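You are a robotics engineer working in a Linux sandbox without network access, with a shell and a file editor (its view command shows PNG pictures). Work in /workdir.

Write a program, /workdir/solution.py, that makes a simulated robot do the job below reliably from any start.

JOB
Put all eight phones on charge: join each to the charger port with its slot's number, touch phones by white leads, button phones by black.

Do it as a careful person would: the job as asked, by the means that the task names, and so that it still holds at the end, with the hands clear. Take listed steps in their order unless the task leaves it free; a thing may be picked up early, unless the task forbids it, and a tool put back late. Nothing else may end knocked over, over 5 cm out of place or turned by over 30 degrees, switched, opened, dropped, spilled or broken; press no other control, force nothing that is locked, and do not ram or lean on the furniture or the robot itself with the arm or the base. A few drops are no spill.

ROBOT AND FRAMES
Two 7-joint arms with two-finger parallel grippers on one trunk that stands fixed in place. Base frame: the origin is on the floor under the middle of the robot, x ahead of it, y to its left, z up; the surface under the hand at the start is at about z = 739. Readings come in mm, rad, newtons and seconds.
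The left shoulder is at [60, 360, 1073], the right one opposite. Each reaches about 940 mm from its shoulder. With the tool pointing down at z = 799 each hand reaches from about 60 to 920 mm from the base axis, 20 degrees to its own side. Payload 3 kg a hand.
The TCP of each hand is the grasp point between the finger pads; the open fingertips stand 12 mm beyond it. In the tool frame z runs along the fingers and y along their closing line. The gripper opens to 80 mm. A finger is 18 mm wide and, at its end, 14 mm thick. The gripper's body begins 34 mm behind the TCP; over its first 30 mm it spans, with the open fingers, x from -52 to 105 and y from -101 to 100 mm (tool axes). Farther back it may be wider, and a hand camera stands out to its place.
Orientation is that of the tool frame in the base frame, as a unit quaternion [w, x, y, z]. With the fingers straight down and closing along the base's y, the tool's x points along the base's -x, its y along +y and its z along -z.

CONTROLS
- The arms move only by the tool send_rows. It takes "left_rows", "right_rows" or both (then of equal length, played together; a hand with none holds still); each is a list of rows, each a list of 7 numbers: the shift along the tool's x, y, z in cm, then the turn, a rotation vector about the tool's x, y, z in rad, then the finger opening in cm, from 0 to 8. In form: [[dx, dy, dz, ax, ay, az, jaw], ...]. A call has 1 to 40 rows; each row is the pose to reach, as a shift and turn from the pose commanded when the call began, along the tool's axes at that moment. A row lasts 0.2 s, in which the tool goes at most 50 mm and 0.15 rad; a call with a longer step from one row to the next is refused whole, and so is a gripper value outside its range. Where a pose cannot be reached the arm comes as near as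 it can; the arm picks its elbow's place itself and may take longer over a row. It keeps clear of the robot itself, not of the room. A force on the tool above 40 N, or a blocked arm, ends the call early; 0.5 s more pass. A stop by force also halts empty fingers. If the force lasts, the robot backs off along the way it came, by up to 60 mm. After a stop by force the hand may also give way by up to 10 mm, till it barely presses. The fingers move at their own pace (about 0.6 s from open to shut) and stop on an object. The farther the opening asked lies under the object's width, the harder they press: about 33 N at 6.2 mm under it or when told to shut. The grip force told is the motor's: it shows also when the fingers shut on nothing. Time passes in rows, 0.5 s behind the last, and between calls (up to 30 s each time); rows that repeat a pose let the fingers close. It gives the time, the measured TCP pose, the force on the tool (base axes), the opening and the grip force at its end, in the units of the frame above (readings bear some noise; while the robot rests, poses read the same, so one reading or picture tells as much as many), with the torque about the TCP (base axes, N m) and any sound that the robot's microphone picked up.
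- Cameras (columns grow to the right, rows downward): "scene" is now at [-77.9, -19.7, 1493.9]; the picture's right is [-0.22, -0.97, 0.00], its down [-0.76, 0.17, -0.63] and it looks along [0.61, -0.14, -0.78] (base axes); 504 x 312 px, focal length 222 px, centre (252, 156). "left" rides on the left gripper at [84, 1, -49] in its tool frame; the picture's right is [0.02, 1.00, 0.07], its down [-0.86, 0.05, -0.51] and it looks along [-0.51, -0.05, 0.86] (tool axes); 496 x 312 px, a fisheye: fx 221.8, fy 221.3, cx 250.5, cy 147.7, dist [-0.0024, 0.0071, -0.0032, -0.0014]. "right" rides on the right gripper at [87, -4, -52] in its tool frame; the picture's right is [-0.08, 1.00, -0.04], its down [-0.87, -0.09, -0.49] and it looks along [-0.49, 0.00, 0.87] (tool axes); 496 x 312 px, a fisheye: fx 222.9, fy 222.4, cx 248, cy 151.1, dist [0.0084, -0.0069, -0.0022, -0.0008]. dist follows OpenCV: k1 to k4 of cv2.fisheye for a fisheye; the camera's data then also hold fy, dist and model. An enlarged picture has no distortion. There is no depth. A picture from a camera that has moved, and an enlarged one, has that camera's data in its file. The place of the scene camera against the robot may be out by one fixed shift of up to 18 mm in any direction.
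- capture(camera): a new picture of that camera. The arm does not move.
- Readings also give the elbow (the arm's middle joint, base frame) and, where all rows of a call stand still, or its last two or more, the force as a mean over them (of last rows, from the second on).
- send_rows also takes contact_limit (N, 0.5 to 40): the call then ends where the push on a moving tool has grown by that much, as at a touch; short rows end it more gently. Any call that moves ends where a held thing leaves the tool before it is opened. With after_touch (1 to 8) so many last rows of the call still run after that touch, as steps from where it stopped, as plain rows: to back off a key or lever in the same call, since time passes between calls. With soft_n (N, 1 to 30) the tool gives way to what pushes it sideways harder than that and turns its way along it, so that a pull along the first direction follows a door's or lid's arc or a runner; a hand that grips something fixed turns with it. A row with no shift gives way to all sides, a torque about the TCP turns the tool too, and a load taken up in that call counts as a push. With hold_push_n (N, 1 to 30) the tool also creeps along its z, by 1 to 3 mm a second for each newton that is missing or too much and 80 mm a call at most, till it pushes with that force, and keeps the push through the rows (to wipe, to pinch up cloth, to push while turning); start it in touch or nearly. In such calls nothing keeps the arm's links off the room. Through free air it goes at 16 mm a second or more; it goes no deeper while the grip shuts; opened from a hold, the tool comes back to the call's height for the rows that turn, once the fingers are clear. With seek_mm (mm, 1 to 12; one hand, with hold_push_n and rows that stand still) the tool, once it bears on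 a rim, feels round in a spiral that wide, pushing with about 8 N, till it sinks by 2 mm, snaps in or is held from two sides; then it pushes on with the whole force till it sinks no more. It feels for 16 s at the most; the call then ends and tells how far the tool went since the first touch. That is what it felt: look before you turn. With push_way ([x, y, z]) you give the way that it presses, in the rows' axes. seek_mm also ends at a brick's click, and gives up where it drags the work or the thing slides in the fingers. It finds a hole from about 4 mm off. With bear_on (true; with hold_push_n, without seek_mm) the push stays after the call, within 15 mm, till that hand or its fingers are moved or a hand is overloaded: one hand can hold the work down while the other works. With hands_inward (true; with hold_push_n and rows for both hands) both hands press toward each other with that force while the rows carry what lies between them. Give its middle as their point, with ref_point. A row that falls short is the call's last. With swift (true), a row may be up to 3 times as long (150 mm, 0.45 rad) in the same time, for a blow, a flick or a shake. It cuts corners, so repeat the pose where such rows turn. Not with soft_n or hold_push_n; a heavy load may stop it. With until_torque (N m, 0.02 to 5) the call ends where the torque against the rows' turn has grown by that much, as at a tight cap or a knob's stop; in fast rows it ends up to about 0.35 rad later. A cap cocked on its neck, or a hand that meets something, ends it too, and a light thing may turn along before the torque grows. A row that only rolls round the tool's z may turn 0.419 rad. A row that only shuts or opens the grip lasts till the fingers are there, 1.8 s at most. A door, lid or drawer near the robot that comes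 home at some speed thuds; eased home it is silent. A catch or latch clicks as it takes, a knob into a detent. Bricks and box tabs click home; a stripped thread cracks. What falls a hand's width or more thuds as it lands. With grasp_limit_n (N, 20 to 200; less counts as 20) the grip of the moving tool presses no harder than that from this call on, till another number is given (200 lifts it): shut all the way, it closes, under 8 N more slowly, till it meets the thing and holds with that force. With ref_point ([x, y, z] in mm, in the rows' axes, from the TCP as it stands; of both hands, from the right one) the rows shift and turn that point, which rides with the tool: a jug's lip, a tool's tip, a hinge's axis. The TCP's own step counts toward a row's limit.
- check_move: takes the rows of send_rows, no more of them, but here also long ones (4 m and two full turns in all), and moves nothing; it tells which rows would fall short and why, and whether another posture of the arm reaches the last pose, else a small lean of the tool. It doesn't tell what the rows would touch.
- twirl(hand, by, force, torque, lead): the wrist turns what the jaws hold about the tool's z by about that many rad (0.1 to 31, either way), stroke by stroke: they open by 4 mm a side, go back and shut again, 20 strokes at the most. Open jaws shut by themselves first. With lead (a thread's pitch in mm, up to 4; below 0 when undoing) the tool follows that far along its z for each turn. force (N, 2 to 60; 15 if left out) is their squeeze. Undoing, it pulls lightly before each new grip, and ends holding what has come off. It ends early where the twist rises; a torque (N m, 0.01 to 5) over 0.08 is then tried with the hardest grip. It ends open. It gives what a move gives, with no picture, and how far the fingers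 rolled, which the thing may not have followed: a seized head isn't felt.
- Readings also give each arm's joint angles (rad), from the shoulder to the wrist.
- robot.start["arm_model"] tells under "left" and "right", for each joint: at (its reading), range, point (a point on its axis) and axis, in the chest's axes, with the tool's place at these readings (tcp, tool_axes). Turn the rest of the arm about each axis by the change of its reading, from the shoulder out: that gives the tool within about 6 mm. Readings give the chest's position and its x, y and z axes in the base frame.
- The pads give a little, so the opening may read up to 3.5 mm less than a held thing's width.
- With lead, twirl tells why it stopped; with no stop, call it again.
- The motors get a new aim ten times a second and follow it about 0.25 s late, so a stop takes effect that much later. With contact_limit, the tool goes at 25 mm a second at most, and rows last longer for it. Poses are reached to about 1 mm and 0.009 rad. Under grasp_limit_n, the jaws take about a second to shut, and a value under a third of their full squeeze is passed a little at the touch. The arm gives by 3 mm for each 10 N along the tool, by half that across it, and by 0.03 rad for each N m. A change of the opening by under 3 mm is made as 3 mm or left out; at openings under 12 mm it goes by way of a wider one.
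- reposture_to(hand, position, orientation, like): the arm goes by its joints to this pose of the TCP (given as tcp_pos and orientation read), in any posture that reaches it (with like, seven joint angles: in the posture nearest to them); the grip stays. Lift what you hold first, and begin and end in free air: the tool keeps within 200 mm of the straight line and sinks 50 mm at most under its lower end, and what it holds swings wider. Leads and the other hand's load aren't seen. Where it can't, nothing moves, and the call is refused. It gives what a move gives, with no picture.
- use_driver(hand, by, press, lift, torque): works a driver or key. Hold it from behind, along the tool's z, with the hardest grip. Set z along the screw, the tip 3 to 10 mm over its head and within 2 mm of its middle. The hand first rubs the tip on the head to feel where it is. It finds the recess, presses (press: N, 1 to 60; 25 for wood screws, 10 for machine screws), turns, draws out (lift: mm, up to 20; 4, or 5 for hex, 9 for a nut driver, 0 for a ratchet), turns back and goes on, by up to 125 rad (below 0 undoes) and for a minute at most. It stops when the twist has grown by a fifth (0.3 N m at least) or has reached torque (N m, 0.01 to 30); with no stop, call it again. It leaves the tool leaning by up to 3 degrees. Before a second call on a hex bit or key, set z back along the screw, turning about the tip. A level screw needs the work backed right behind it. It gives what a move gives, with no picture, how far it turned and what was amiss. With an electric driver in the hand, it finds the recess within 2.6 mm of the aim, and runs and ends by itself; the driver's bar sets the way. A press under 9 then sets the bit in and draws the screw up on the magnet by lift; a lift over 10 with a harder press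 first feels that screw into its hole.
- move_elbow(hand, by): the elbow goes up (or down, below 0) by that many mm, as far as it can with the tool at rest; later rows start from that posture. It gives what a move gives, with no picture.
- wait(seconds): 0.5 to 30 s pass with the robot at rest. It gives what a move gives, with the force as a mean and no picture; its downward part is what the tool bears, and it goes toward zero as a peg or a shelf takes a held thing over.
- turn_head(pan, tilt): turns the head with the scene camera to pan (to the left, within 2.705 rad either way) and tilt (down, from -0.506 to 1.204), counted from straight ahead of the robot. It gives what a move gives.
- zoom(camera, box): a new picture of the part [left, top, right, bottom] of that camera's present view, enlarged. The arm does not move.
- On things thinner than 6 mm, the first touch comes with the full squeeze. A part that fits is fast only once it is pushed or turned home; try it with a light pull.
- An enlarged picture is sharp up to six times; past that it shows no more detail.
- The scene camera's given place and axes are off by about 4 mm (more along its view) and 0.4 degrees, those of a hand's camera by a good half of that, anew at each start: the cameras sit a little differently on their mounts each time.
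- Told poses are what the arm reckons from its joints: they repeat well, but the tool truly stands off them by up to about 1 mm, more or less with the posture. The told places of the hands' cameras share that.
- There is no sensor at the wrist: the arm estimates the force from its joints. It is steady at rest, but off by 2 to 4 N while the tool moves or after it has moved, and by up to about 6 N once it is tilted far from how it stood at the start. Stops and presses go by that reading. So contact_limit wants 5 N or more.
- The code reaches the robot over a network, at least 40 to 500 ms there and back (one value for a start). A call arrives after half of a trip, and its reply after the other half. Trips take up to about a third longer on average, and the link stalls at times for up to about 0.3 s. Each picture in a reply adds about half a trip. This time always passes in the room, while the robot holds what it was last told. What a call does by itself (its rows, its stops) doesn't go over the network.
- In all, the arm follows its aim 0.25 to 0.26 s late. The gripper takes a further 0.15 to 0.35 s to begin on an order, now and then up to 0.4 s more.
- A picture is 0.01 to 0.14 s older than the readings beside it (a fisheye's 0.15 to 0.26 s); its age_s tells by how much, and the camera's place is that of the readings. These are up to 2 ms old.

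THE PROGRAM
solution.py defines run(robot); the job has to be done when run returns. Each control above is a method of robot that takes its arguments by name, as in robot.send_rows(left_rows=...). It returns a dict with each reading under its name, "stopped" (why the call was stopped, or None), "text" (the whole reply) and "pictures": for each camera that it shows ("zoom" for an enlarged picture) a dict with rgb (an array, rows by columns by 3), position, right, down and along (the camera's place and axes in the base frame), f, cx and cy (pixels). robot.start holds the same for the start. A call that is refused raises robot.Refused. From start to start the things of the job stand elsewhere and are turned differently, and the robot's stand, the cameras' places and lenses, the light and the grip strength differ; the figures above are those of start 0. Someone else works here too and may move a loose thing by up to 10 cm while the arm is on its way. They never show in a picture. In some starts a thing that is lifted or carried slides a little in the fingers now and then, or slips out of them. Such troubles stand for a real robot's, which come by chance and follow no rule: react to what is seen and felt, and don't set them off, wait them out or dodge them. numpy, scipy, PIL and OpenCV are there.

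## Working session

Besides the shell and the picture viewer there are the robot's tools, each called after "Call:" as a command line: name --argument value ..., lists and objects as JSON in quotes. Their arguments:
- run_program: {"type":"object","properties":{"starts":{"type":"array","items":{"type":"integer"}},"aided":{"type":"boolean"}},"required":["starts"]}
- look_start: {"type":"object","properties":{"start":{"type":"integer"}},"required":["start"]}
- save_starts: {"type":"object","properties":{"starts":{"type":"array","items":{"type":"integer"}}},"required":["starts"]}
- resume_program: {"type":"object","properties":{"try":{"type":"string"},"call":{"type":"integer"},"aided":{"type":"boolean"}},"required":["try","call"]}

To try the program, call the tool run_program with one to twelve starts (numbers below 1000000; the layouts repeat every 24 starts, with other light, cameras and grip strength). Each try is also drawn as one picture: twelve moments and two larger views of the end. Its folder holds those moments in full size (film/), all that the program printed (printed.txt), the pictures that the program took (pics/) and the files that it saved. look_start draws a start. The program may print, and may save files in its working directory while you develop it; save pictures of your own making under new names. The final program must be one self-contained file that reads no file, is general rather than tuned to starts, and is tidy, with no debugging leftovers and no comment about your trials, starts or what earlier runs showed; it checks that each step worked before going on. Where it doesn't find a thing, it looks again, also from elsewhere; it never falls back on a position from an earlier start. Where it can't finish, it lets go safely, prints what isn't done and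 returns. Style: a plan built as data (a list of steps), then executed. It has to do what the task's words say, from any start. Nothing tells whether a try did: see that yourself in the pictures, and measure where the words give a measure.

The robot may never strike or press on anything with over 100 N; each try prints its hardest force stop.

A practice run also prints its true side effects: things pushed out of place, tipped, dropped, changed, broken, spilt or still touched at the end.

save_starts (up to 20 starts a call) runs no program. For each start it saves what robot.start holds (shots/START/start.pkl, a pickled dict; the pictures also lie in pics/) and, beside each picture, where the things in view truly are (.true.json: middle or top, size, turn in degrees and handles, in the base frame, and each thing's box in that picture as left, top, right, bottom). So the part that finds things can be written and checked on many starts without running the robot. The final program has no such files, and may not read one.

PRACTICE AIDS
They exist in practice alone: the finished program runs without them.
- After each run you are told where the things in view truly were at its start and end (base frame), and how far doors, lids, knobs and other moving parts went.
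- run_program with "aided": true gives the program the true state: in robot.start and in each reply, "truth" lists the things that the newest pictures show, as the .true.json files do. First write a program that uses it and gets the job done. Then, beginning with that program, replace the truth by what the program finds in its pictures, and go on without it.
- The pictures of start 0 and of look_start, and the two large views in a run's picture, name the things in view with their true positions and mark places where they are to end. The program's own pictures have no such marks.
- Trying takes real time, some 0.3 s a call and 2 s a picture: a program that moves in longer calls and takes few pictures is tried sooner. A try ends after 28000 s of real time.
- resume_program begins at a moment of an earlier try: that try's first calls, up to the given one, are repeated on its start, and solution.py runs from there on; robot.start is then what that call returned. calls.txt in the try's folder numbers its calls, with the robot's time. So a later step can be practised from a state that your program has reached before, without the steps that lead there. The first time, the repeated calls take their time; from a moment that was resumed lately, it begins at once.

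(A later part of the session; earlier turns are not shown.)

```bash
cd /workdir && ls && wc -l parts/*.py && python dev/sum.py 053 2>&1 | cut -c1-260 | head -120
```

```text
dev
parts
parts_017
parts_018
parts_019
parts_021
parts_022
parts_023
parts_024
parts_026
parts_031
parts_035
parts_044
parts_047
parts_053
pics
runs
shots
solution.py
start0
   138 parts/10_head.py
    48 parts/15_dev.py
    71 parts/20_model.py
    94 parts/30_kin.py
   131 parts/40_view.py
   340 parts/50_arm.py
    94 parts/60_station.py
   193 parts/65_chart.py
   665 parts/70_handle.py
   429 parts/80_job.py
  2203 total
96 (3373s): #8@42 C SHORT@139 P #7@220 STOPPED@245 !245:STOP C P #6@421 m C P #5@646 m SHORT@681+ m C P #4@908 C P #3@1081 m C P #2@1282 mm C ROLLED@1484 P #1@1535 m STOPPED@1570+ HEARD@1570 !1570:STOP !1621:READY !1667:READY !1713:READY !1759:READY !1805:READ
97 (3283s): #8@43 C P #7@224 m REFUSED@300 C s P #6@473 m r C SHORT@620 ROLLED@649+ P #5@702 m C P #4@927 m C P #3@1143 m C r P #2@1337 m C P #1@1558 m C ROLLED@1725 P STOPPED@1820 SHORT@1878+
98 (3437s): #8@42 r C P #7@215 C P #6@383 m ROLLED@458 REFUSED@467 C P #5@601 m C P #4@823 C r P #3@1005 C P #2@1175 m C ROLLED@1346 r P #1@1399 sm r C ROLLED@1600 REFUSED@1607 P STOPPED@1692+
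99 (3128s): #8@42 C P #7@218 m C P #6@437 m r C P #5@663 m C P #4@897 REFUSED@928 C P #3@1078 m C ROLLED@1234 REFUSED@1242 P #2@1287 m C P #1@1507 mm STOPPED@1575 !1575:STOP m C r P
100 (3272s): #8@42 C P #7@218 C P #6@387 m r C FORCE@560 P #5@611 m C P #4@828 REFUSED@866 C P #3@1005 REFUSED@1037 C P #2@1173 m C ROLLED@1340 REFUSED@1348 P #1@1394 mm r C P
101 (4884s): #8@42 C P #7@244 C P #6@419 m C2 P #5@659 m r C r P #4@888 C STOPPED@1018 HEARD@1018+ !1018:right arm met someth UNPLUG@1051+ !1058:END mmmm !1223:HOLD mmmmm !1432:READY mmm C ssss !1756:END m !1790:HOLD C s !1946:END m C ROLLED@2115 P #3@2169 mm 
102 (3315s): #8@42 C P #7@214 C P #6@383 m !413:MET m C P #5@638 m C P #4@855 C P #3@1029 mm C ROLLED@1222 REFUSED@1230 P #2@1274 m C ROLLED@1442 P #1@1494 mm r C ROLLED@1698 REFUSED@1706 P
103 (3218s): #8@42 C SHORT@133 P #7@213 C P #6@380 m C P #5@594 m C P #4@811 C r P #3@986 REFUSED@1021 C P #2@1157 m C ROLLED@1325 P #1@1376 m r C2 ROLLED@1574 REFUSED@1582 r P STOPPED@1663+
104 (4490s): #8@42 C P #7@234 C P #6@412 m C P #5@657 m !727:KIND !746:KIND C P #4@923 C UNPLUG@1050 HEARD@1056 !1057:END m C P #3@1302 mms STOPPED@1420 HEARD@1420 !1420:STOP m C P #2@1640 mm STOPPED@1747 !1747:STOP C P #1@1920 !1967:READY !2013:READY !2059:RE
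105 (3148s): #8@42 C P #7@233 C P #6@402 C P #5@570 m C r P #4@791 r C r P #3@977 m C P #2@1188 m C ROLLED@1357 P #1@1410 mm C !1623:HOLD ROLLED@1661 P
106 (4162s): #8@42 C P #7@216 C P #6@387 m C P #5@611 m C P #4@834 C P #3@1005 m C r !1237:NOGO HEARD@1253+ UNPLUG@1261+ !1270:END C !1410:END C !1550:END m !1591:MET m C P #2@1814 m C ROLLED@1976 REFUSED@1984 P #1@2029 mmmm ROLLED@2227+ C ss r P
107 (3182s): #8@42 C P #7@215 C P #6@382 m r C r !654:NOGO HEARD@670 s P #5@778 m C P #4@999 C STOPPED@1122 !1122:STOP P #3@1203 m C P #2@1392 m C P #1@1612 m C !1791:HOLD P
```

```bash
cd /workdir && cat parts/10_head.py parts/15_dev.py parts/20_model.py
```

```text
"""Put eight phones on charge: each lead goes into its charger port, then into its phone.

Lengths are in mm. Places are given in the bench frame: its origin lies on the bench
under the middle of the charger's ports, x runs toward the rack, y to the left, z up.
"""
from contextlib import suppress
from dataclasses import dataclass, replace
from itertools import islice

import cv2
import numpy as np
from scipy.optimize import least_squares
from scipy.sparse.csgraph import dijkstra
from scipy.spatial.transform import Rotation

# ---------------------------------------------------------------- geometry

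EX, EY, EZ = np.eye(3)
DOWN = np.diag([-1.0, 1.0, -1.0])


def vec(*values):
    return np.array(values, float)


def unit(v):
    return v / (np.linalg.norm(v, axis=-1, keepdims=True) + 1e-12)


def turn(rotvec):
    return Rotation.from_rotvec(rotvec).as_matrix()


def rotvec_of(matrix):
    return Rotation.from_matrix(matrix).as_rotvec()


def heading(angle):
    return np.stack([np.cos(angle), np.sin(angle), np.zeros_like(angle)], -1)


def bearing(way):
    return np.arctan2(way[1], way[0])


def attitude(camera_side, lift):
    """Tool axes with the camera toward a heading, raised (or lowered) by an angle."""
    return turn(EZ * (camera_side - np.pi)) @ turn(EY * lift) @ DOWN


def plumb(tool):
    """The tool's axes, turned the shortest way till the fingers point down."""
    return turn(unit(np.cross(tool[:, 2], -EZ)) * np.arccos(np.clip(-tool[2, 2], -1, 1))) @ tool


def in_steps(poses, shift, twist):
    """The poses with others between them, at most that many mm and rad apart."""
    track = [poses[0]]
    for (start, was), (end, tool) in zip(poses, poses[1:]):
        change = rotvec_of(was.T @ tool)
        count = int(np.ceil(max(1, np.linalg.norm(end - start) / shift, np.linalg.norm(change) / twist)))
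        track += [(start + (end - start) * share, was @ turn(change * share))
                  for share in np.arange(1, count + 1) / count]
    return track


def shifted(pose, shift):
    return pose[0] + shift, pose[1]


def raised(pose, height):
    return shifted(pose, height * EZ)


def nested(outer, inner):
    return outer[0] + outer[1] @ inner[0], outer[1] @ inner[1]


def relative(pose, outer):
    return (pose[0] - outer[0]) @ outer[1], outer[1].T @ pose[1]


def holding(pose, held):
    """The tool's pose that gives a held thing this pose."""
    tool = pose[1] @ held[1].T
    return pose[0] - tool @ held[0], tool


def wrapped(angle):
    return (angle + np.pi) % (2 * np.pi) - np.pi


def grid(*axes):
    return np.stack(np.meshgrid(*axes, indexing="ij"), -1).astype(float)


def span(half, step):
    count = int(round(half / step))
    return np.arange(-count, count + 1) * float(step)


def ring(corners):
    return np.stack([corners, np.roll(corners, -1, 0)], 1)


def oblong(depth, width):
    corners = [(1, 1), (1, 0), (1, -1), (0, -1), (-1, -1), (-1, 0), (-1, 1), (0, 1)]
    return ring(np.array([(x * depth / 2, y * width / 2, 0) for x, y in corners]))


def circle(diameter):
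    return ring(heading(np.arange(12) * np.pi / 6) * diameter / 2)


def box(low, high):
    """An obstacle is a row of its middle, its half sides and the radius by which it is padded."""
    return np.r_[np.add(low, high) / 2, np.subtract(high, low) / 2, 0]


def ball(middle, radius):
    return np.r_[middle, 0, 0, 0, radius]


def gaps(centres, radii, obstacles):
    """For each obstacle, the smallest distance of each set of spheres (..., n, 3) from it; below 0 inside."""
    beyond = (np.abs(centres - row[:3]) - row[3:6] for row in obstacles)
    return [(np.linalg.norm(out.clip(0), axis=-1) + out.max(-1).clip(None, 0) - row[6] - radii).min(-1)
            for out, row in zip(beyond, obstacles)]


def gap(centres, radii, obstacles):
    return np.min(gaps(centres, radii, obstacles), 0)


class Setback(Exception):
    """A step did not work; it may be tried again."""


import pickle, time  # dev
np.set_printoptions(precision=2, suppress=True, linewidth=200)  # dev
LOG = []  # dev
CALLS = [0, 0.0]  # dev
def note(*a):  # dev
    LOG.append(f"[{CALLS[0]} {CALLS[1]:.0f}s] " + " ".join(f"{x:.2f}" if isinstance(x, (float, np.floating)) else str(x) for x in a))  # dev
    if CALLS[0]: open("log.txt", "w").write("\n".join(LOG) + "\n")  # dev
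    elif 'STEP' not in LOG[-1]: print(LOG[-1])  # dev
def keep(name, thing):  # dev
    if CALLS[0]: pickle.dump([{k: v for k, v in t.__dict__.items() if k != "blurred"} if isinstance(t, View) else t for t in thing] if isinstance(thing, tuple) else thing, open(f"{name}.pkl", "wb"))  # dev
class Counting:  # dev
    def __init__(self, robot): self._r = robot  # dev
    def __getattr__(self, n):  # dev
        v = getattr(self._r, n)  # dev
        if n in ("start", "Refused"): return v  # dev
        def f(**k):  # dev
            CALLS[0] += 1  # dev
            try: r = v(**k)  # dev
            except self._r.Refused as e: note("REFUSED", n, str(e)[:150]); raise  # dev
            CALLS[1] = r.get("clock", CALLS[1])  # dev
            with open("trace.pkl", "ab") as out: pickle.dump((CALLS[0], n, k, {a: b for a, b in r.items() if a != "pictures"}), out)  # dev
            for p in (r.get("pictures") or {}).values(): p["call"] = CALLS[0]  # dev
            if r.get("stopped") and "contact_limit" not in k: note("STOPPED", n, r["stopped"])  # dev
            if r.get("heard") and r["heard"] != "snap": note("HEARD", n, r["heard"])  # dev
            return r  # dev
        return f  # dev
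RESUME = None  # dev
def snapshot(job, index):  # dev
    start = {k: v for k, v in job.robot.start.items() if k not in ("truth", "text")}  # dev
    start["pictures"] = {n: dict(p, rgb=p["rgb"].shape) for n, p in start["pictures"].items()}  # dev
    keep(f"state{CALLS[0]}", dict(index=index, start=start, job={k: v for k, v in job.__dict__.items() if k not in ("robot", "arms", "left", "right", "lane")},  # dev
         arms={a.name: {k: v for k, v in a.__dict__.items() if k not in ("robot", "other", "reply", "linkage", "random", "lens")} for a in job.arms}))  # dev
def dev_start(robot):  # dev
    robot = Counting(robot)  # dev
    if not RESUME: return robot, Job(robot), 0  # dev
    import base64  # dev
    state, now = pickle.loads(base64.b64decode(RESUME[1])), robot.start  # dev
    for p in state["start"]["pictures"].values(): p["rgb"] = np.zeros(p["rgb"], np.uint8)  # dev
    robot.start = state["start"]  # dev
    job = Job(robot)  # dev
    job.__dict__.update(state["job"])  # dev
    CALLS[:] = RESUME[0], now["clock"]  # dev
    for a in job.arms:  # dev
        a.__dict__.update(state["arms"][a.name])  # dev
        a.reply = now if "left_tcp_pos" in now else robot.wait(seconds=0.5)  # dev
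        a.set_frame(a.frame)  # dev
        a.jaw = min(a.opening, 80)  # dev
    return robot, job, state["index"]  # dev
# ---------------------------------------------------------------- the equipment

BENCH_HEIGHT = 739.0
BENCH_TOP = np.array([[-180, -458], [308, 450]], float)
CHARGER_TOP = 30.0
PORTS = {n: vec(0, 135 - 30 * n, CHARGER_TOP) for n in range(1, 9)}
SOCKETS = {n: vec(164, 220 - 88 * n, 161) if n <= 4 else vec(92, 572 - 88 * n, 127)
           for n in range(1, 9)}

CHARGER = [box((-31, -128, 0), (25, 128, 30)), box((-14, -152, 0), (12, 152, 7))]
RACK = box((53, -179, 0), (199, 179, 55))
PHONES = [box((84, -158, 0), (100, 158, 127)), box((157, -170, 0), (171, 170, 161))]
MAINS_CORD = box((20, -8, 0), (310, 8, 12))
FIXTURES = [*CHARGER, RACK, *PHONES,
            box((302, -2000, 0), (900, 2000, 2000)),    # wall
            box((265, -50, 180), (900, 50, 300)),       # wall outlet
            box((-200, 448, 0), (900, 2000, 25)),       # the neighbour's mat
            box((150, 500, 0), (900, 2000, 330)),       # the neighbour's board
            box((-400, -2000, 0), (900, -540, 90))]     # things on the next table
OVER_PHONES = box((80, -145, 0), (175, 145, 200))
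WITH_CORDS = [*FIXTURES, box((-40, -130, 0), (60, 130, 130)), box((30, -160, 0), (190, 160, 230))]

BODY, SLEEVE, CORD = 24.0, 8.0, 365.0
BODY_ROUND = 1.3
FOLD = BODY + SLEEVE + CORD / 2   # a cord keeps a bend this far behind a plug's front


@dataclass(eq=False)
class Kind:
    """A kind of plug. Its frame lies where the pin leaves the body, with x toward the tip."""
    width: float
    thick: float
    pin_width: float
    pin_thick: float
    pin_round: float
    pin: float
    rim: np.ndarray


CHARGER_PLUG = Kind(16, 9, 12, 4.5, 0, 9, np.vstack([oblong(5.6, 13.2), oblong(7, 14.6)]))
PHONE_PLUGS = {"white": Kind(12.5, 7, 8.3, 2.6, 0, 6, np.vstack([oblong(3.4, 9), oblong(5.2, 10.8)])),
               "black": Kind(9.5, 9, 3.3, 3.3, 1.65, 14, np.vstack([circle(4.4), circle(6.2)]))}
COLOURS = {n: "white" if n <= 4 else "black" for n in SOCKETS}
LANDMARKS = ([(place, CHARGER_PLUG.rim) for place in PORTS.values()]
             + [(place, PHONE_PLUGS[COLOURS[n]].rim) for n, place in SOCKETS.items()])


@dataclass(eq=False)
class Plug:
    """A plug that lies on the bench."""
    kind: Kind
    colour: str
    place: np.ndarray
    yaw: float
    likeness: float = 1.0
    pitch: float = 0.0
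    roll: float = 0.0
    crossings: tuple = ()   # how far behind it other leads lie on its cord

    @property
    def pose(self):
        return self.place, turn(EZ * self.yaw) @ turn(EY * self.pitch) @ turn(EX * self.roll)

    @property
    def on_edge(self):
        return not self.kind.pin_round and abs(np.sin(self.roll)) > 0.75

    def at(self, ahead):
        return self.place + ahead * heading(self.yaw)
```

```bash
cd /workdir && cat parts/80_job.py
```

```text
# ---------------------------------------------------------------- the ways of a lead

HANGING = 435.0   # a lead held this high hangs clear of the bench
LANE_END = 400.0


def spots(xs, ys):
    return list(grid(xs, ys, [0]).reshape(-1, 3))


def lifted_clear(hold):
    """Where the hand lifts a lead off the bench: away from the rack, and from the edges if another may fall off it."""
    x, y = (70, np.copysign(290, hold.centre[1])) if len(hold.plug.crossings) else hold.centre[:2]
    return vec(np.clip(x, -70, 180), y if x < -40 else np.sign(y) * max(abs(y), 270), HANGING - min(hold.behind, 160))


def hanging_over(spot):
    return spot + vec(-40, 35, HANGING), attitude(-2.3, 0)


def to_port(arm, port, far_end):
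    """The way to set the hanging lead's end down by a spot and lay the lead toward the port.

    The hand comes down as far in front as it can, so that all other cords stay behind it.
    """
    for ahead in (55, 42, 30, 18):
        ending = way_in(port, CHARGER_PLUG, [(-18 - 0.4 * ahead, 30, 95), (-ahead, 12, 25), (-18, 3, 14)])
        if np.sum(arm.strains(arm.postures(ending), in_steps(ending, 40, 0.25)) < 0.6) > 3:
            break
    if ahead < 55: note("AHEAD", ahead)  # dev
    hang = hanging_over(far_end)
    middle = vec(-70, (hang[0][1] + 2 * ending[0][0][1]) / 3, 200), attitude(-2.5, 0)
    return Way([], [hang, hang, raised(hang, -95), middle], ending)


def to_socket(socket, kind, start):
    ending = way_in(socket, kind, [(-25, 0, 60), (-5, 0, 15)])
    middle = vec(-20, (start[1] + socket[1]) / 2, ending[0][0][2])
    return Way([], [(middle, attitude(np.pi, -0.2))], ending)


def laying_out(hold, side, spot):
    """Ways to lift a lead clear and lay it along the bench, with its plug on a spot and its cord toward one side."""
    high = lifted_clear(hold)
    if hold.behind > SHORT_END:
        yaw, hang, last = hold.plug.yaw, spot + vec(0, 15 * side, high[2]), spot + 140 * side * EY
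    else:
        yaw, last = hold.yaw, spot + side * min(hold.behind, 60) * EY
        hang = vec(np.clip(spot[0], -90, 0), side * (min(side * spot[1] + 280, LANE_END) - 70), high[2])
    corner = vec(-70, high[1], high[2]) if side * hang[1] < 200 else (high + hang) / 2
    behind_rack = [raised(hold.pose(), 220)] * int(hold.centre[0] > 150 and abs(hold.centre[1]) < 270)
    least = wrapped(-side * np.pi / 2 - yaw)
    for turned in (least, least - np.copysign(2 * np.pi, least))[:1 + (abs(least) > 2)]:
        aloft = [(place, hold.tool(share * turned, 0)) for place, share in zip((high, corner, hang), (0, 0.5, 1))]
        if len(hold.plug.crossings):
            aloft.insert(1, raised(aloft[0], min(220, 550 - high[2])))   # out of any loop that leans on it
        end = hold.pose(last, turned)
        yield Way(hold.opening, [*behind_rack, *aloft, aloft[-1], raised(aloft[-1], -75)], [raised(end, 60), end])


def shifting(hold, spot, yaw):
    """The way to lay a plugged lead's free end on a spot."""
    end = hold.pose(spot - hold.behind * heading(yaw), wrapped(yaw - hold.yaw))
    return Way(hold.opening, [], [shifted(end, 70 * EZ - 70 * heading(yaw)), end])


def along_bench(hold, places, height):
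    path = [raised(hold.pose(place), height) for place in (hold.centre, *places)]
    return Way(hold.opening, [], [*hold.opening, *path], lifts=False)


def dragging(hold):
    """Ways to draw a lead over the bench, from the wall into the open."""
    for y in np.sign(hold.centre[1]) * vec(400, 370):
        places = [vec(x, y, 0) for x in (min(hold.centre[0], 235), 150 - 0.7 * hold.behind)]
        yield along_bench(hold, places, 1.5 if hold.jaw else 0)


def sliding(hold, chart):
    """Ways to slide a lead out from under others, to where the bench is clearest."""
    cord, others = chart.cord(hold.plug), cv2.GaussianBlur(chart.others(hold.plug), (0, 0), 10)
    weights = 1 + 2 * (np.abs(4 * np.arange(len(cord)) - FOLD) < 50)

    def cost(shift):
        there = cord + shift
        astray = ((there[:, 0] > AT_WALL) | (there[:, 0] < -150) | (np.abs(there[:, 1]) > 430)
                  | (gap(there[:, None], 0, [*CHARGER, RACK]) < 10))
        return weights @ (10 * chart.read(others, there) + astray) + np.linalg.norm(shift) / 20

    shifts = [length * heading(angle) for length in (75, 120) for angle in np.arange(12) * np.pi / 6]
    return [along_bench(hold, [hold.centre + shift], 10) for shift in sorted(shifts, key=cost)]


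# ---------------------------------------------------------------- the job

class Job:
    def __init__(self, robot):
        self.robot = robot
        self.arms = self.left, self.right = Arm(robot, "left"), Arm(robot, "right")
        self.left.other, self.right.other = self.right, self.left
        self.random = np.random.default_rng(0)
        self.sockets = SOCKETS
        self.in_port = {}      # port number: the spot to which its lead's end was laid
        self.in_phone = set()
        self.lane = None       # the latest chart of the left side
        self.tried = []        # the spots and holds used for the present lead
        self.laid = None       # where a plug was last laid, on top of all others
        self.other_ends = []   # where the other leads' phone plugs lay when the present lead was taken

    def clear_view(self):
        for arm in self.arms:
            if not arm.swing(PARKED):
                raise Setback(f"the {arm.name} arm can't be parked")

    def find_station(self):
        find_station(self.robot, self.arms)
        self.dev_shots()  # dev

    def calibrate(self):
        self.sockets = calibrate(self.arms)

    def dev_shots(self):  # dev
        v = View(self.robot.start["pictures"]["scene"], self.left.frame)  # dev
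        for p in ((0, 0, 45), (128, 88, 160), (128, -88, 160)): c = v.pixels(vec(*p)).round().astype(int); self.robot.zoom(camera="scene", box=np.r_[c - (42, 26), c + (42, 26)].tolist())  # dev

    @property
    def obstacles(self):
        """What is in the way of a hand at the bench, with the plugs that stand in the charger."""
        return FIXTURES + [box(PORTS[n] - (12, 10, 0), PORTS[n] + (12, 10, 60)) for n in self.in_port]

    def meeting_place(self, least, most, height):
        """A place in front of the charger, as near to the robot's middle as y may be."""
        origin, axes = self.left.frame
        middle = (vec(origin[0] - 120, -30, 0) - origin) @ axes
        return vec(-120, np.clip(middle[1], least, most), height)

    def wear(self, spot, reach=60):
        """How often places near this one have been tried in vain."""
        return sum(max(0, 1 - np.linalg.norm((spot - earlier)[:2]) / reach) for earlier in self.tried)

    def charts(self, colour, stands):
        """Charts from one stand after another, each given with its side of the bench."""
        return filter(None, (survey(self.arms, side, stand, colour) for side, stand in stands))

    def reach_for(self, arms, holds, ways):
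        """Bring an arm above the first hold from which it can go one of its ways."""
        for hold in holds:
            able = [arm for arm in sorted(arms, key=lambda arm: -arm.side * hold.centre[1])
                    if len(arm.postures(hold.opening))]
            for arm, way, *plans in best_plans((arm, way) for way in islice(ways(hold), 4) for arm in able):
                arm.other.park()
                chain = arm.set_out(way, *plans)
                if chain:
                    self.tried.append(hold.centre)
                    note("reach", arm.name, hold.plug.colour, hold.plug.kind.width, hold.centre, np.degrees(hold.yaw), "hold", hold.behind, hold.skew, hold.lift, "to", way.ending[-1][0])  # dev
                    return arm, hold, way, chain
        return None, None, None, None

    def crossings(self, chart, plug):
        """Where other leads may lie on a loose one; none count once it has been moved four times."""
        if self.laid is not None:
            nearest = min(chart.chargers + chart.ends, key=lambda other: np.linalg.norm(other.place - self.laid))
            if np.linalg.norm(plug.place - self.laid) < min(120, 50 + np.linalg.norm(nearest.place - self.laid)):
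                return []
        found = chart.crossings(plug) if len(self.tried) < 8 else []  # dev
        if len(found): note("CROSSED", plug.place, found[0], found[-1])  # dev
        return chart.crossings(plug) if len(self.tried) < 8 else []

    def move_lead(self, chart, plugs, laying):
        """Take the lead of one of the plugs and lay it elsewhere; returns where."""
        def ways(hold):
            if hold.behind > BODY and hold.centre[0] > AT_WALL:
                return dragging(hold)
            return sliding(hold, chart) if hold.snags > 0.5 and not self.tried else laying(hold)

        rated = [(drawback + 600 * hold.snags + 150 * self.wear(hold.centre, 30) + self.random.uniform(0, 15), hold)
                 for plug in plugs for drawback, hold in any_holds(chart, plug, self.obstacles)]
        holds = [hold for _, hold in sorted(rated, key=lambda pair: pair[0])]
        if any(len(p.crossings) for p in plugs): note("holds", [(h.behind, int(10 * h.snags), int(r)) for r, h in sorted(rated, key=lambda pair: pair[0])[:60:10]])  # dev
        arm, hold, way, chain = self.reach_for(self.arms, holds[:20] + holds[20:100:4], ways)
        if not arm:
            note("NOROOM", len(holds))  # dev
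            return None
        note("move_lead", arm.name, hold.plug.colour, hold.plug.kind.width, "drag" * (not way.lifts), "rake" * (not hold.jaw))  # dev
        if hold.behind < BODY:
            take_aim(arm, hold)
        rise = take_hold(arm, hold)
        if way.lifts:
            carry(arm, [hold.opening[0], *chain])
            lay_down(arm, raised(way.ending[-1], rise + 3))
        else:
            arm.follow([raised(pose, rise) for pose in way.ending[2:]], pace=12)
            release(arm)
        place = nested(way.ending[-1], relative(hold.plug.pose, hold.pose()))[0] * (1, 1, 0)
        self.laid = place if way.lifts and hold.snags < 0.3 else None
        self.tried.append(way.ending[-1][0])
        return place

    def pass_and_plug_in(self, chart, plug, start, place, mouth, way_on):
        """Take a plug as it lies, pass it to the right hand and seat it; False if it can't be taken so.

        start tells for a hold where the left hand goes first, on its way to the meeting place.
        """
        def ways(hold):
            held = held_pose(hold.plug, hold.pose(), hold.plug.on_edge * np.pi / 2)
            return (way for way, _ in offers(hold, held, start(hold), place))

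        for _ in range(2):
            arm, hold, _, _ = self.reach_for([self.left], front_holds(chart, plug, self.obstacles), ways)
            if not arm:
                break
            take_aim(arm, hold)
            if hold.plug.kind is not plug.kind:
                raise Setback("the plug is of another kind")
            plug = hold.plug
            if any(ways(hold)):
                meeting = hold_out(arm, hold, start(hold), place)
                plug_in(self.right, plug.kind, take_over(self.right, plug.kind, meeting, way_on), way_on.ending, mouth)
                return True
            note("REAIM")  # dev
        return False

    def end_spots(self, number, chart, plug, farthest):
        """Spots for the free end of the lead with this plug, up to so far beside a port, the best first."""
        port = PORTS[number]

        def cost(spot):
            nearer = farthest - (spot - port)[1]
            confusion = sum(np.linalg.norm(spot - other) < 55 for other in self.other_ends)
            crowding = chart.littered(spot, np.pi / 2, (-40, 50), (0.5, 45), plug)
            return nearer / 150 + abs(spot[0] + 88 + nearer / 5) / 70 + confusion + crowding / 400 + self.wear(spot)

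        ys = port[1] + np.arange(farthest, 69, -26)
        return sorted(spots([-115, -100, -88], ys) + spots([-60], ys[ys > 210]), key=cost)

    def loose_plugs(self, colour):
        """Charts with plugs of loose leads, charger plugs if any show. The left side is cleared first."""
        def hopeful(plugs):
            return sorted((plug for plug in plugs if self.wear(plug.place, 20) < 2), key=lambda plug: plug.place[0])

        stands = [OVER_SIDE if colour == "white" and not self.tried else OVER_LANE, OVER_BACK, OVER_SIDE]
        for chart in self.charts(colour, [(side, stand) for stand in stands for side in (1, -1)]):
            self.lane = chart if chart.side > 0 else self.lane
            if hopeful(chart.ends) and not hopeful(chart.chargers):
                others = self.charts(colour, [(chart.side, OVER_BACK)])
                chart = next((other for other in others if hopeful(other.chargers)), chart)
            for plugs in filter(None, (hopeful(chart.chargers), hopeful(chart.ends))):
                yield chart, plugs

    def lay_ready(self, chart, plugs):
        """Move one of the leads to where the left hand can take its plug; False if no hand has room."""
        side = 1 if plugs[0].place[1] > -60 else -1

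        def cost(spot):
            hands = [(spot + vec(0, -15, 12), attitude(np.pi / 2 + spring, 0)) for spring in (-0.6, 0, 0.6)]
            cramped = sum(hand_gap(hand, self.obstacles) < 20 for hand in hands)
            return (cramped / 2 + abs(spot[1] - 190) / 400 + abs(spot[0] + 80) / 100 + self.wear(spot)
                    + (self.lane or chart).littered(spot, np.pi / 2, (-35, 36), (0.5, 40), plugs[0]) / 300)

        best = sorted(spots([-115, -85], [30, 90, 150, 210]) + spots([-50, 0][:1 + side], [215]), key=cost)[:3]
        return self.move_lead(
            chart, plugs, lambda hold: (way for spot in best for way in laying_out(hold, side, spot))) is not None

    def leave_port(self, number):
        """Withdraw the right hand the way it came, so that a cord that it takes along falls on the bench."""
        self.left.park()
        self.right.travel(self.right.postures([hanging_over(self.in_port[number])]))
        if "truth" in self.right.reply: self.right.park(); self.robot.capture(camera="scene")  # dev

    def take_to_port(self, number, chart, plug):
        """Plug a loose lead into a port; False if its plug can't be taken as it lies."""
        port, own_end = PORTS[number], chart.partner(plug)
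        self.other_ends = [end.place for end in chart.ends if end is not own_end]
        far_end = self.end_spots(number, chart, plug, 200)[0]
        note("far end", far_end)  # dev
        way_on = to_port(self.right, port, far_end)
        if self.pass_and_plug_in(chart, plug, lifted_clear, self.meeting_place(20, 200, HANGING), port, way_on):
            self.in_port[number], self.tried, self.laid = far_end, [], None
            self.leave_port(number)
        return number in self.in_port

    def plug_charger(self, number):
        for _ in range(5):
            for chart, plugs in self.loose_plugs(COLOURS[number]):
                for plug in plugs:
                    plug.crossings = self.crossings(chart, plug)
                ready = [plug for plug in plugs if plug.kind is CHARGER_PLUG and chart.side > 0
                         and self.wear(plug.place, 10) <= 1 and min(plug.crossings, default=CORD) > FOLD + 35]
                if any(self.take_to_port(number, chart, plug) for plug in ready):
                    return
                if self.lay_ready(chart, plugs):
                    break
            else:
                break
        raise Setback(f"no {COLOURS[number]} lead could be laid ready")

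    def free_end(self, number):
        """A chart with the phone plug of the lead in that port, if it shows."""
        port, expected = PORTS[number], self.in_port[number]
        for chart in self.charts(COLOURS[number], [(1, OVER_LANE), (1, OVER_SIDE), (-1, OVER_LANE)]):
            taken = [chart.partner(plug) for plug in chart.chargers]
            taken += [end for end in chart.ends for place in self.other_ends if np.linalg.norm(end.place - place) < 8]
            merits = {end: end.likeness + 0.1 * unit(end.place - port) @ heading(end.yaw)
                      - np.linalg.norm(end.place - expected) / 4000
                      for end in chart.ends if end not in taken and np.linalg.norm(end.place - port) < CORD + 30}
            if merits and len(chart.ends) > len(chart.chargers) - (chart.side > 0):
                return chart, max(merits, key=merits.get)
        return None, None

    def plug_phone(self, number):
        def start(hold):
            """After a failed try the lead is first drawn up high, in case its cord is caught round its plug."""
            return port + (-30, 110, 290) if tried_before else hold.opening[0][0]

        tried_before = bool(self.tried)
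        port, socket = PORTS[number], self.sockets[number]
        place = self.meeting_place(port[1] - 100, port[1] + 170, 230)
        for _ in range(4):
            chart, plug = self.free_end(number)
            if not plug or self.wear(plug.place, 20) > 2.5:
                break
            note("free end", plug.place, np.degrees(plug.yaw), "off", plug.place - self.in_port[number])  # dev
            if (self.wear(plug.place, 10) <= 1
                    and self.pass_and_plug_in(chart, plug, start, place, socket, to_socket(socket, plug.kind, place))):
                return self.in_phone.add(number)
            best = self.end_spots(number, chart, plug, 278)[:3]
            laid = self.move_lead(chart, [plug],
                                  lambda hold: (shifting(hold, spot, bearing(spot - port)) for spot in best))
            if laid is None:
                break
            self.in_port[number] = laid
            if "pop" in self.left.heard + self.right.heard:
                raise Setback("the lead was pulled out of its port")
        pull_out(self.right, port)
        raise Setback("the lead's free end could not be taken")

    def connect(self, number):
        try:
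            if number not in self.in_port:
                self.plug_charger(number)
                snapshot(self, self.index)  # dev
            self.plug_phone(number)
            self.tried, self.laid = [], None
            self.robot.zoom(camera="scene", box=[170, 80, 334, 200])  # dev
        except (Setback, self.robot.Refused):
            import sys; note("SETBACK", sys.exc_info()[1])  # dev
            self.free_hands(number)
            if "pop" in self.left.heard + self.right.heard:
                self.in_port.pop(number, None)
            self.left.heard = self.right.heard = ""
            raise

    def secure(self, number):
        """A charger plug may rise in its port, without a sound, while the rest of its lead is handled."""
        if number == 8 and not hasattr(self, "shot"): self.dev_looks()  # dev
        if number in self.in_port:
            press_down(self.right, PORTS[number])
        if number == 1: self.dev_looks()  # dev

    def dev_looks(self):  # dev
        arm, self.shot = self.right, True  # dev
        self.left.park(); arm.glide(jaw=0, rest=2)  # dev
        for place in ((-45, 0, 170), (-70, -70, 135), (-70, 70, 135), (-110, 0, 110), (-70, 0, 135)):  # dev
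            if arm.travel(arm.postures([(vec(*place), attitude(np.pi, -SLANT))])):  # dev
                note("LOOK", place, [arm.look(vec(0, y, 42), 34).picture["call"] for y in (90, 30, -30, -90)])  # dev
        if "truth" in arm.reply: self.robot.capture(camera="right")  # dev

    def way_down(self, arm, number):
        """Places by which a lead that is given up comes clear of the others and down to the bench."""
        if "pop" in self.left.heard + self.right.heard:
            self.in_port.pop(number, None)
        if number in self.in_port:
            return [PORTS[number] + (-50, 0, 320), PORTS[number] + (-75, 150, 240), self.in_port[number]]
        hang = vec(-85, 120 + 210 * arm.side, HANGING)
        return [hang, hang - 100 * EZ, vec(-85, 120, 0)]

    def free_hands(self, number):
        """Lay down what a hand still holds."""
        for arm in self.arms:
            for _ in range(2):
                if arm.jaw == 0 and arm.opening > 0.4 and arm.position[2] > 40:
                    with suppress(Setback):
                        put_down(arm, self.way_down(arm, number))
            if arm.jaw == 0 or arm.position[2] < 100:
                release(arm)

    def withdraw(self):
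        for arm in self.arms:
            arm.park()
        self.dev_shots()  # dev
        self.robot.zoom(camera="scene", box=[190, 90, 314, 190])  # dev


PLAN = [("clear_view",), ("find_station",), ("calibrate",),
        *(("connect", number) for number in range(8, 0, -1)),
        *(("secure", number) for number in range(8, 0, -1)),
        ("withdraw",)]
TRIES = 9


def carry_out(job, name, arguments):
    """Try a step a few times; returns what kept it from working, if anything did."""
    trouble = None
    for _ in range(TRIES):
        note("STEP", name, *arguments)  # dev
        snapshot(job, job.index)  # dev
        try:
            getattr(job, name)(*arguments)
            return None
        except (Setback, job.robot.Refused) as setback:
            note("setback", setback)  # dev
            trouble = setback
    return trouble


def run(robot):
    robot, dev_job, first = dev_start(robot)  # dev
    job, prepared = Job(robot), True
    job = dev_job  # dev
    for name, *arguments in PLAN:
        job.index = PLAN.index((name, *arguments))  # dev
        if job.index < first: continue  # dev
        trouble = carry_out(job, name, arguments) if prepared or name == "withdraw" else "an earlier step failed"
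        if trouble:
            print("Not done:", name, *arguments, f"({trouble})")
            prepared &= name == "connect"
def run(robot, run=run):  # dev
    try: run(robot)  # dev
    except Exception: import traceback; note("CRASH"); print(traceback.format_exc()[-700:])  # dev
```

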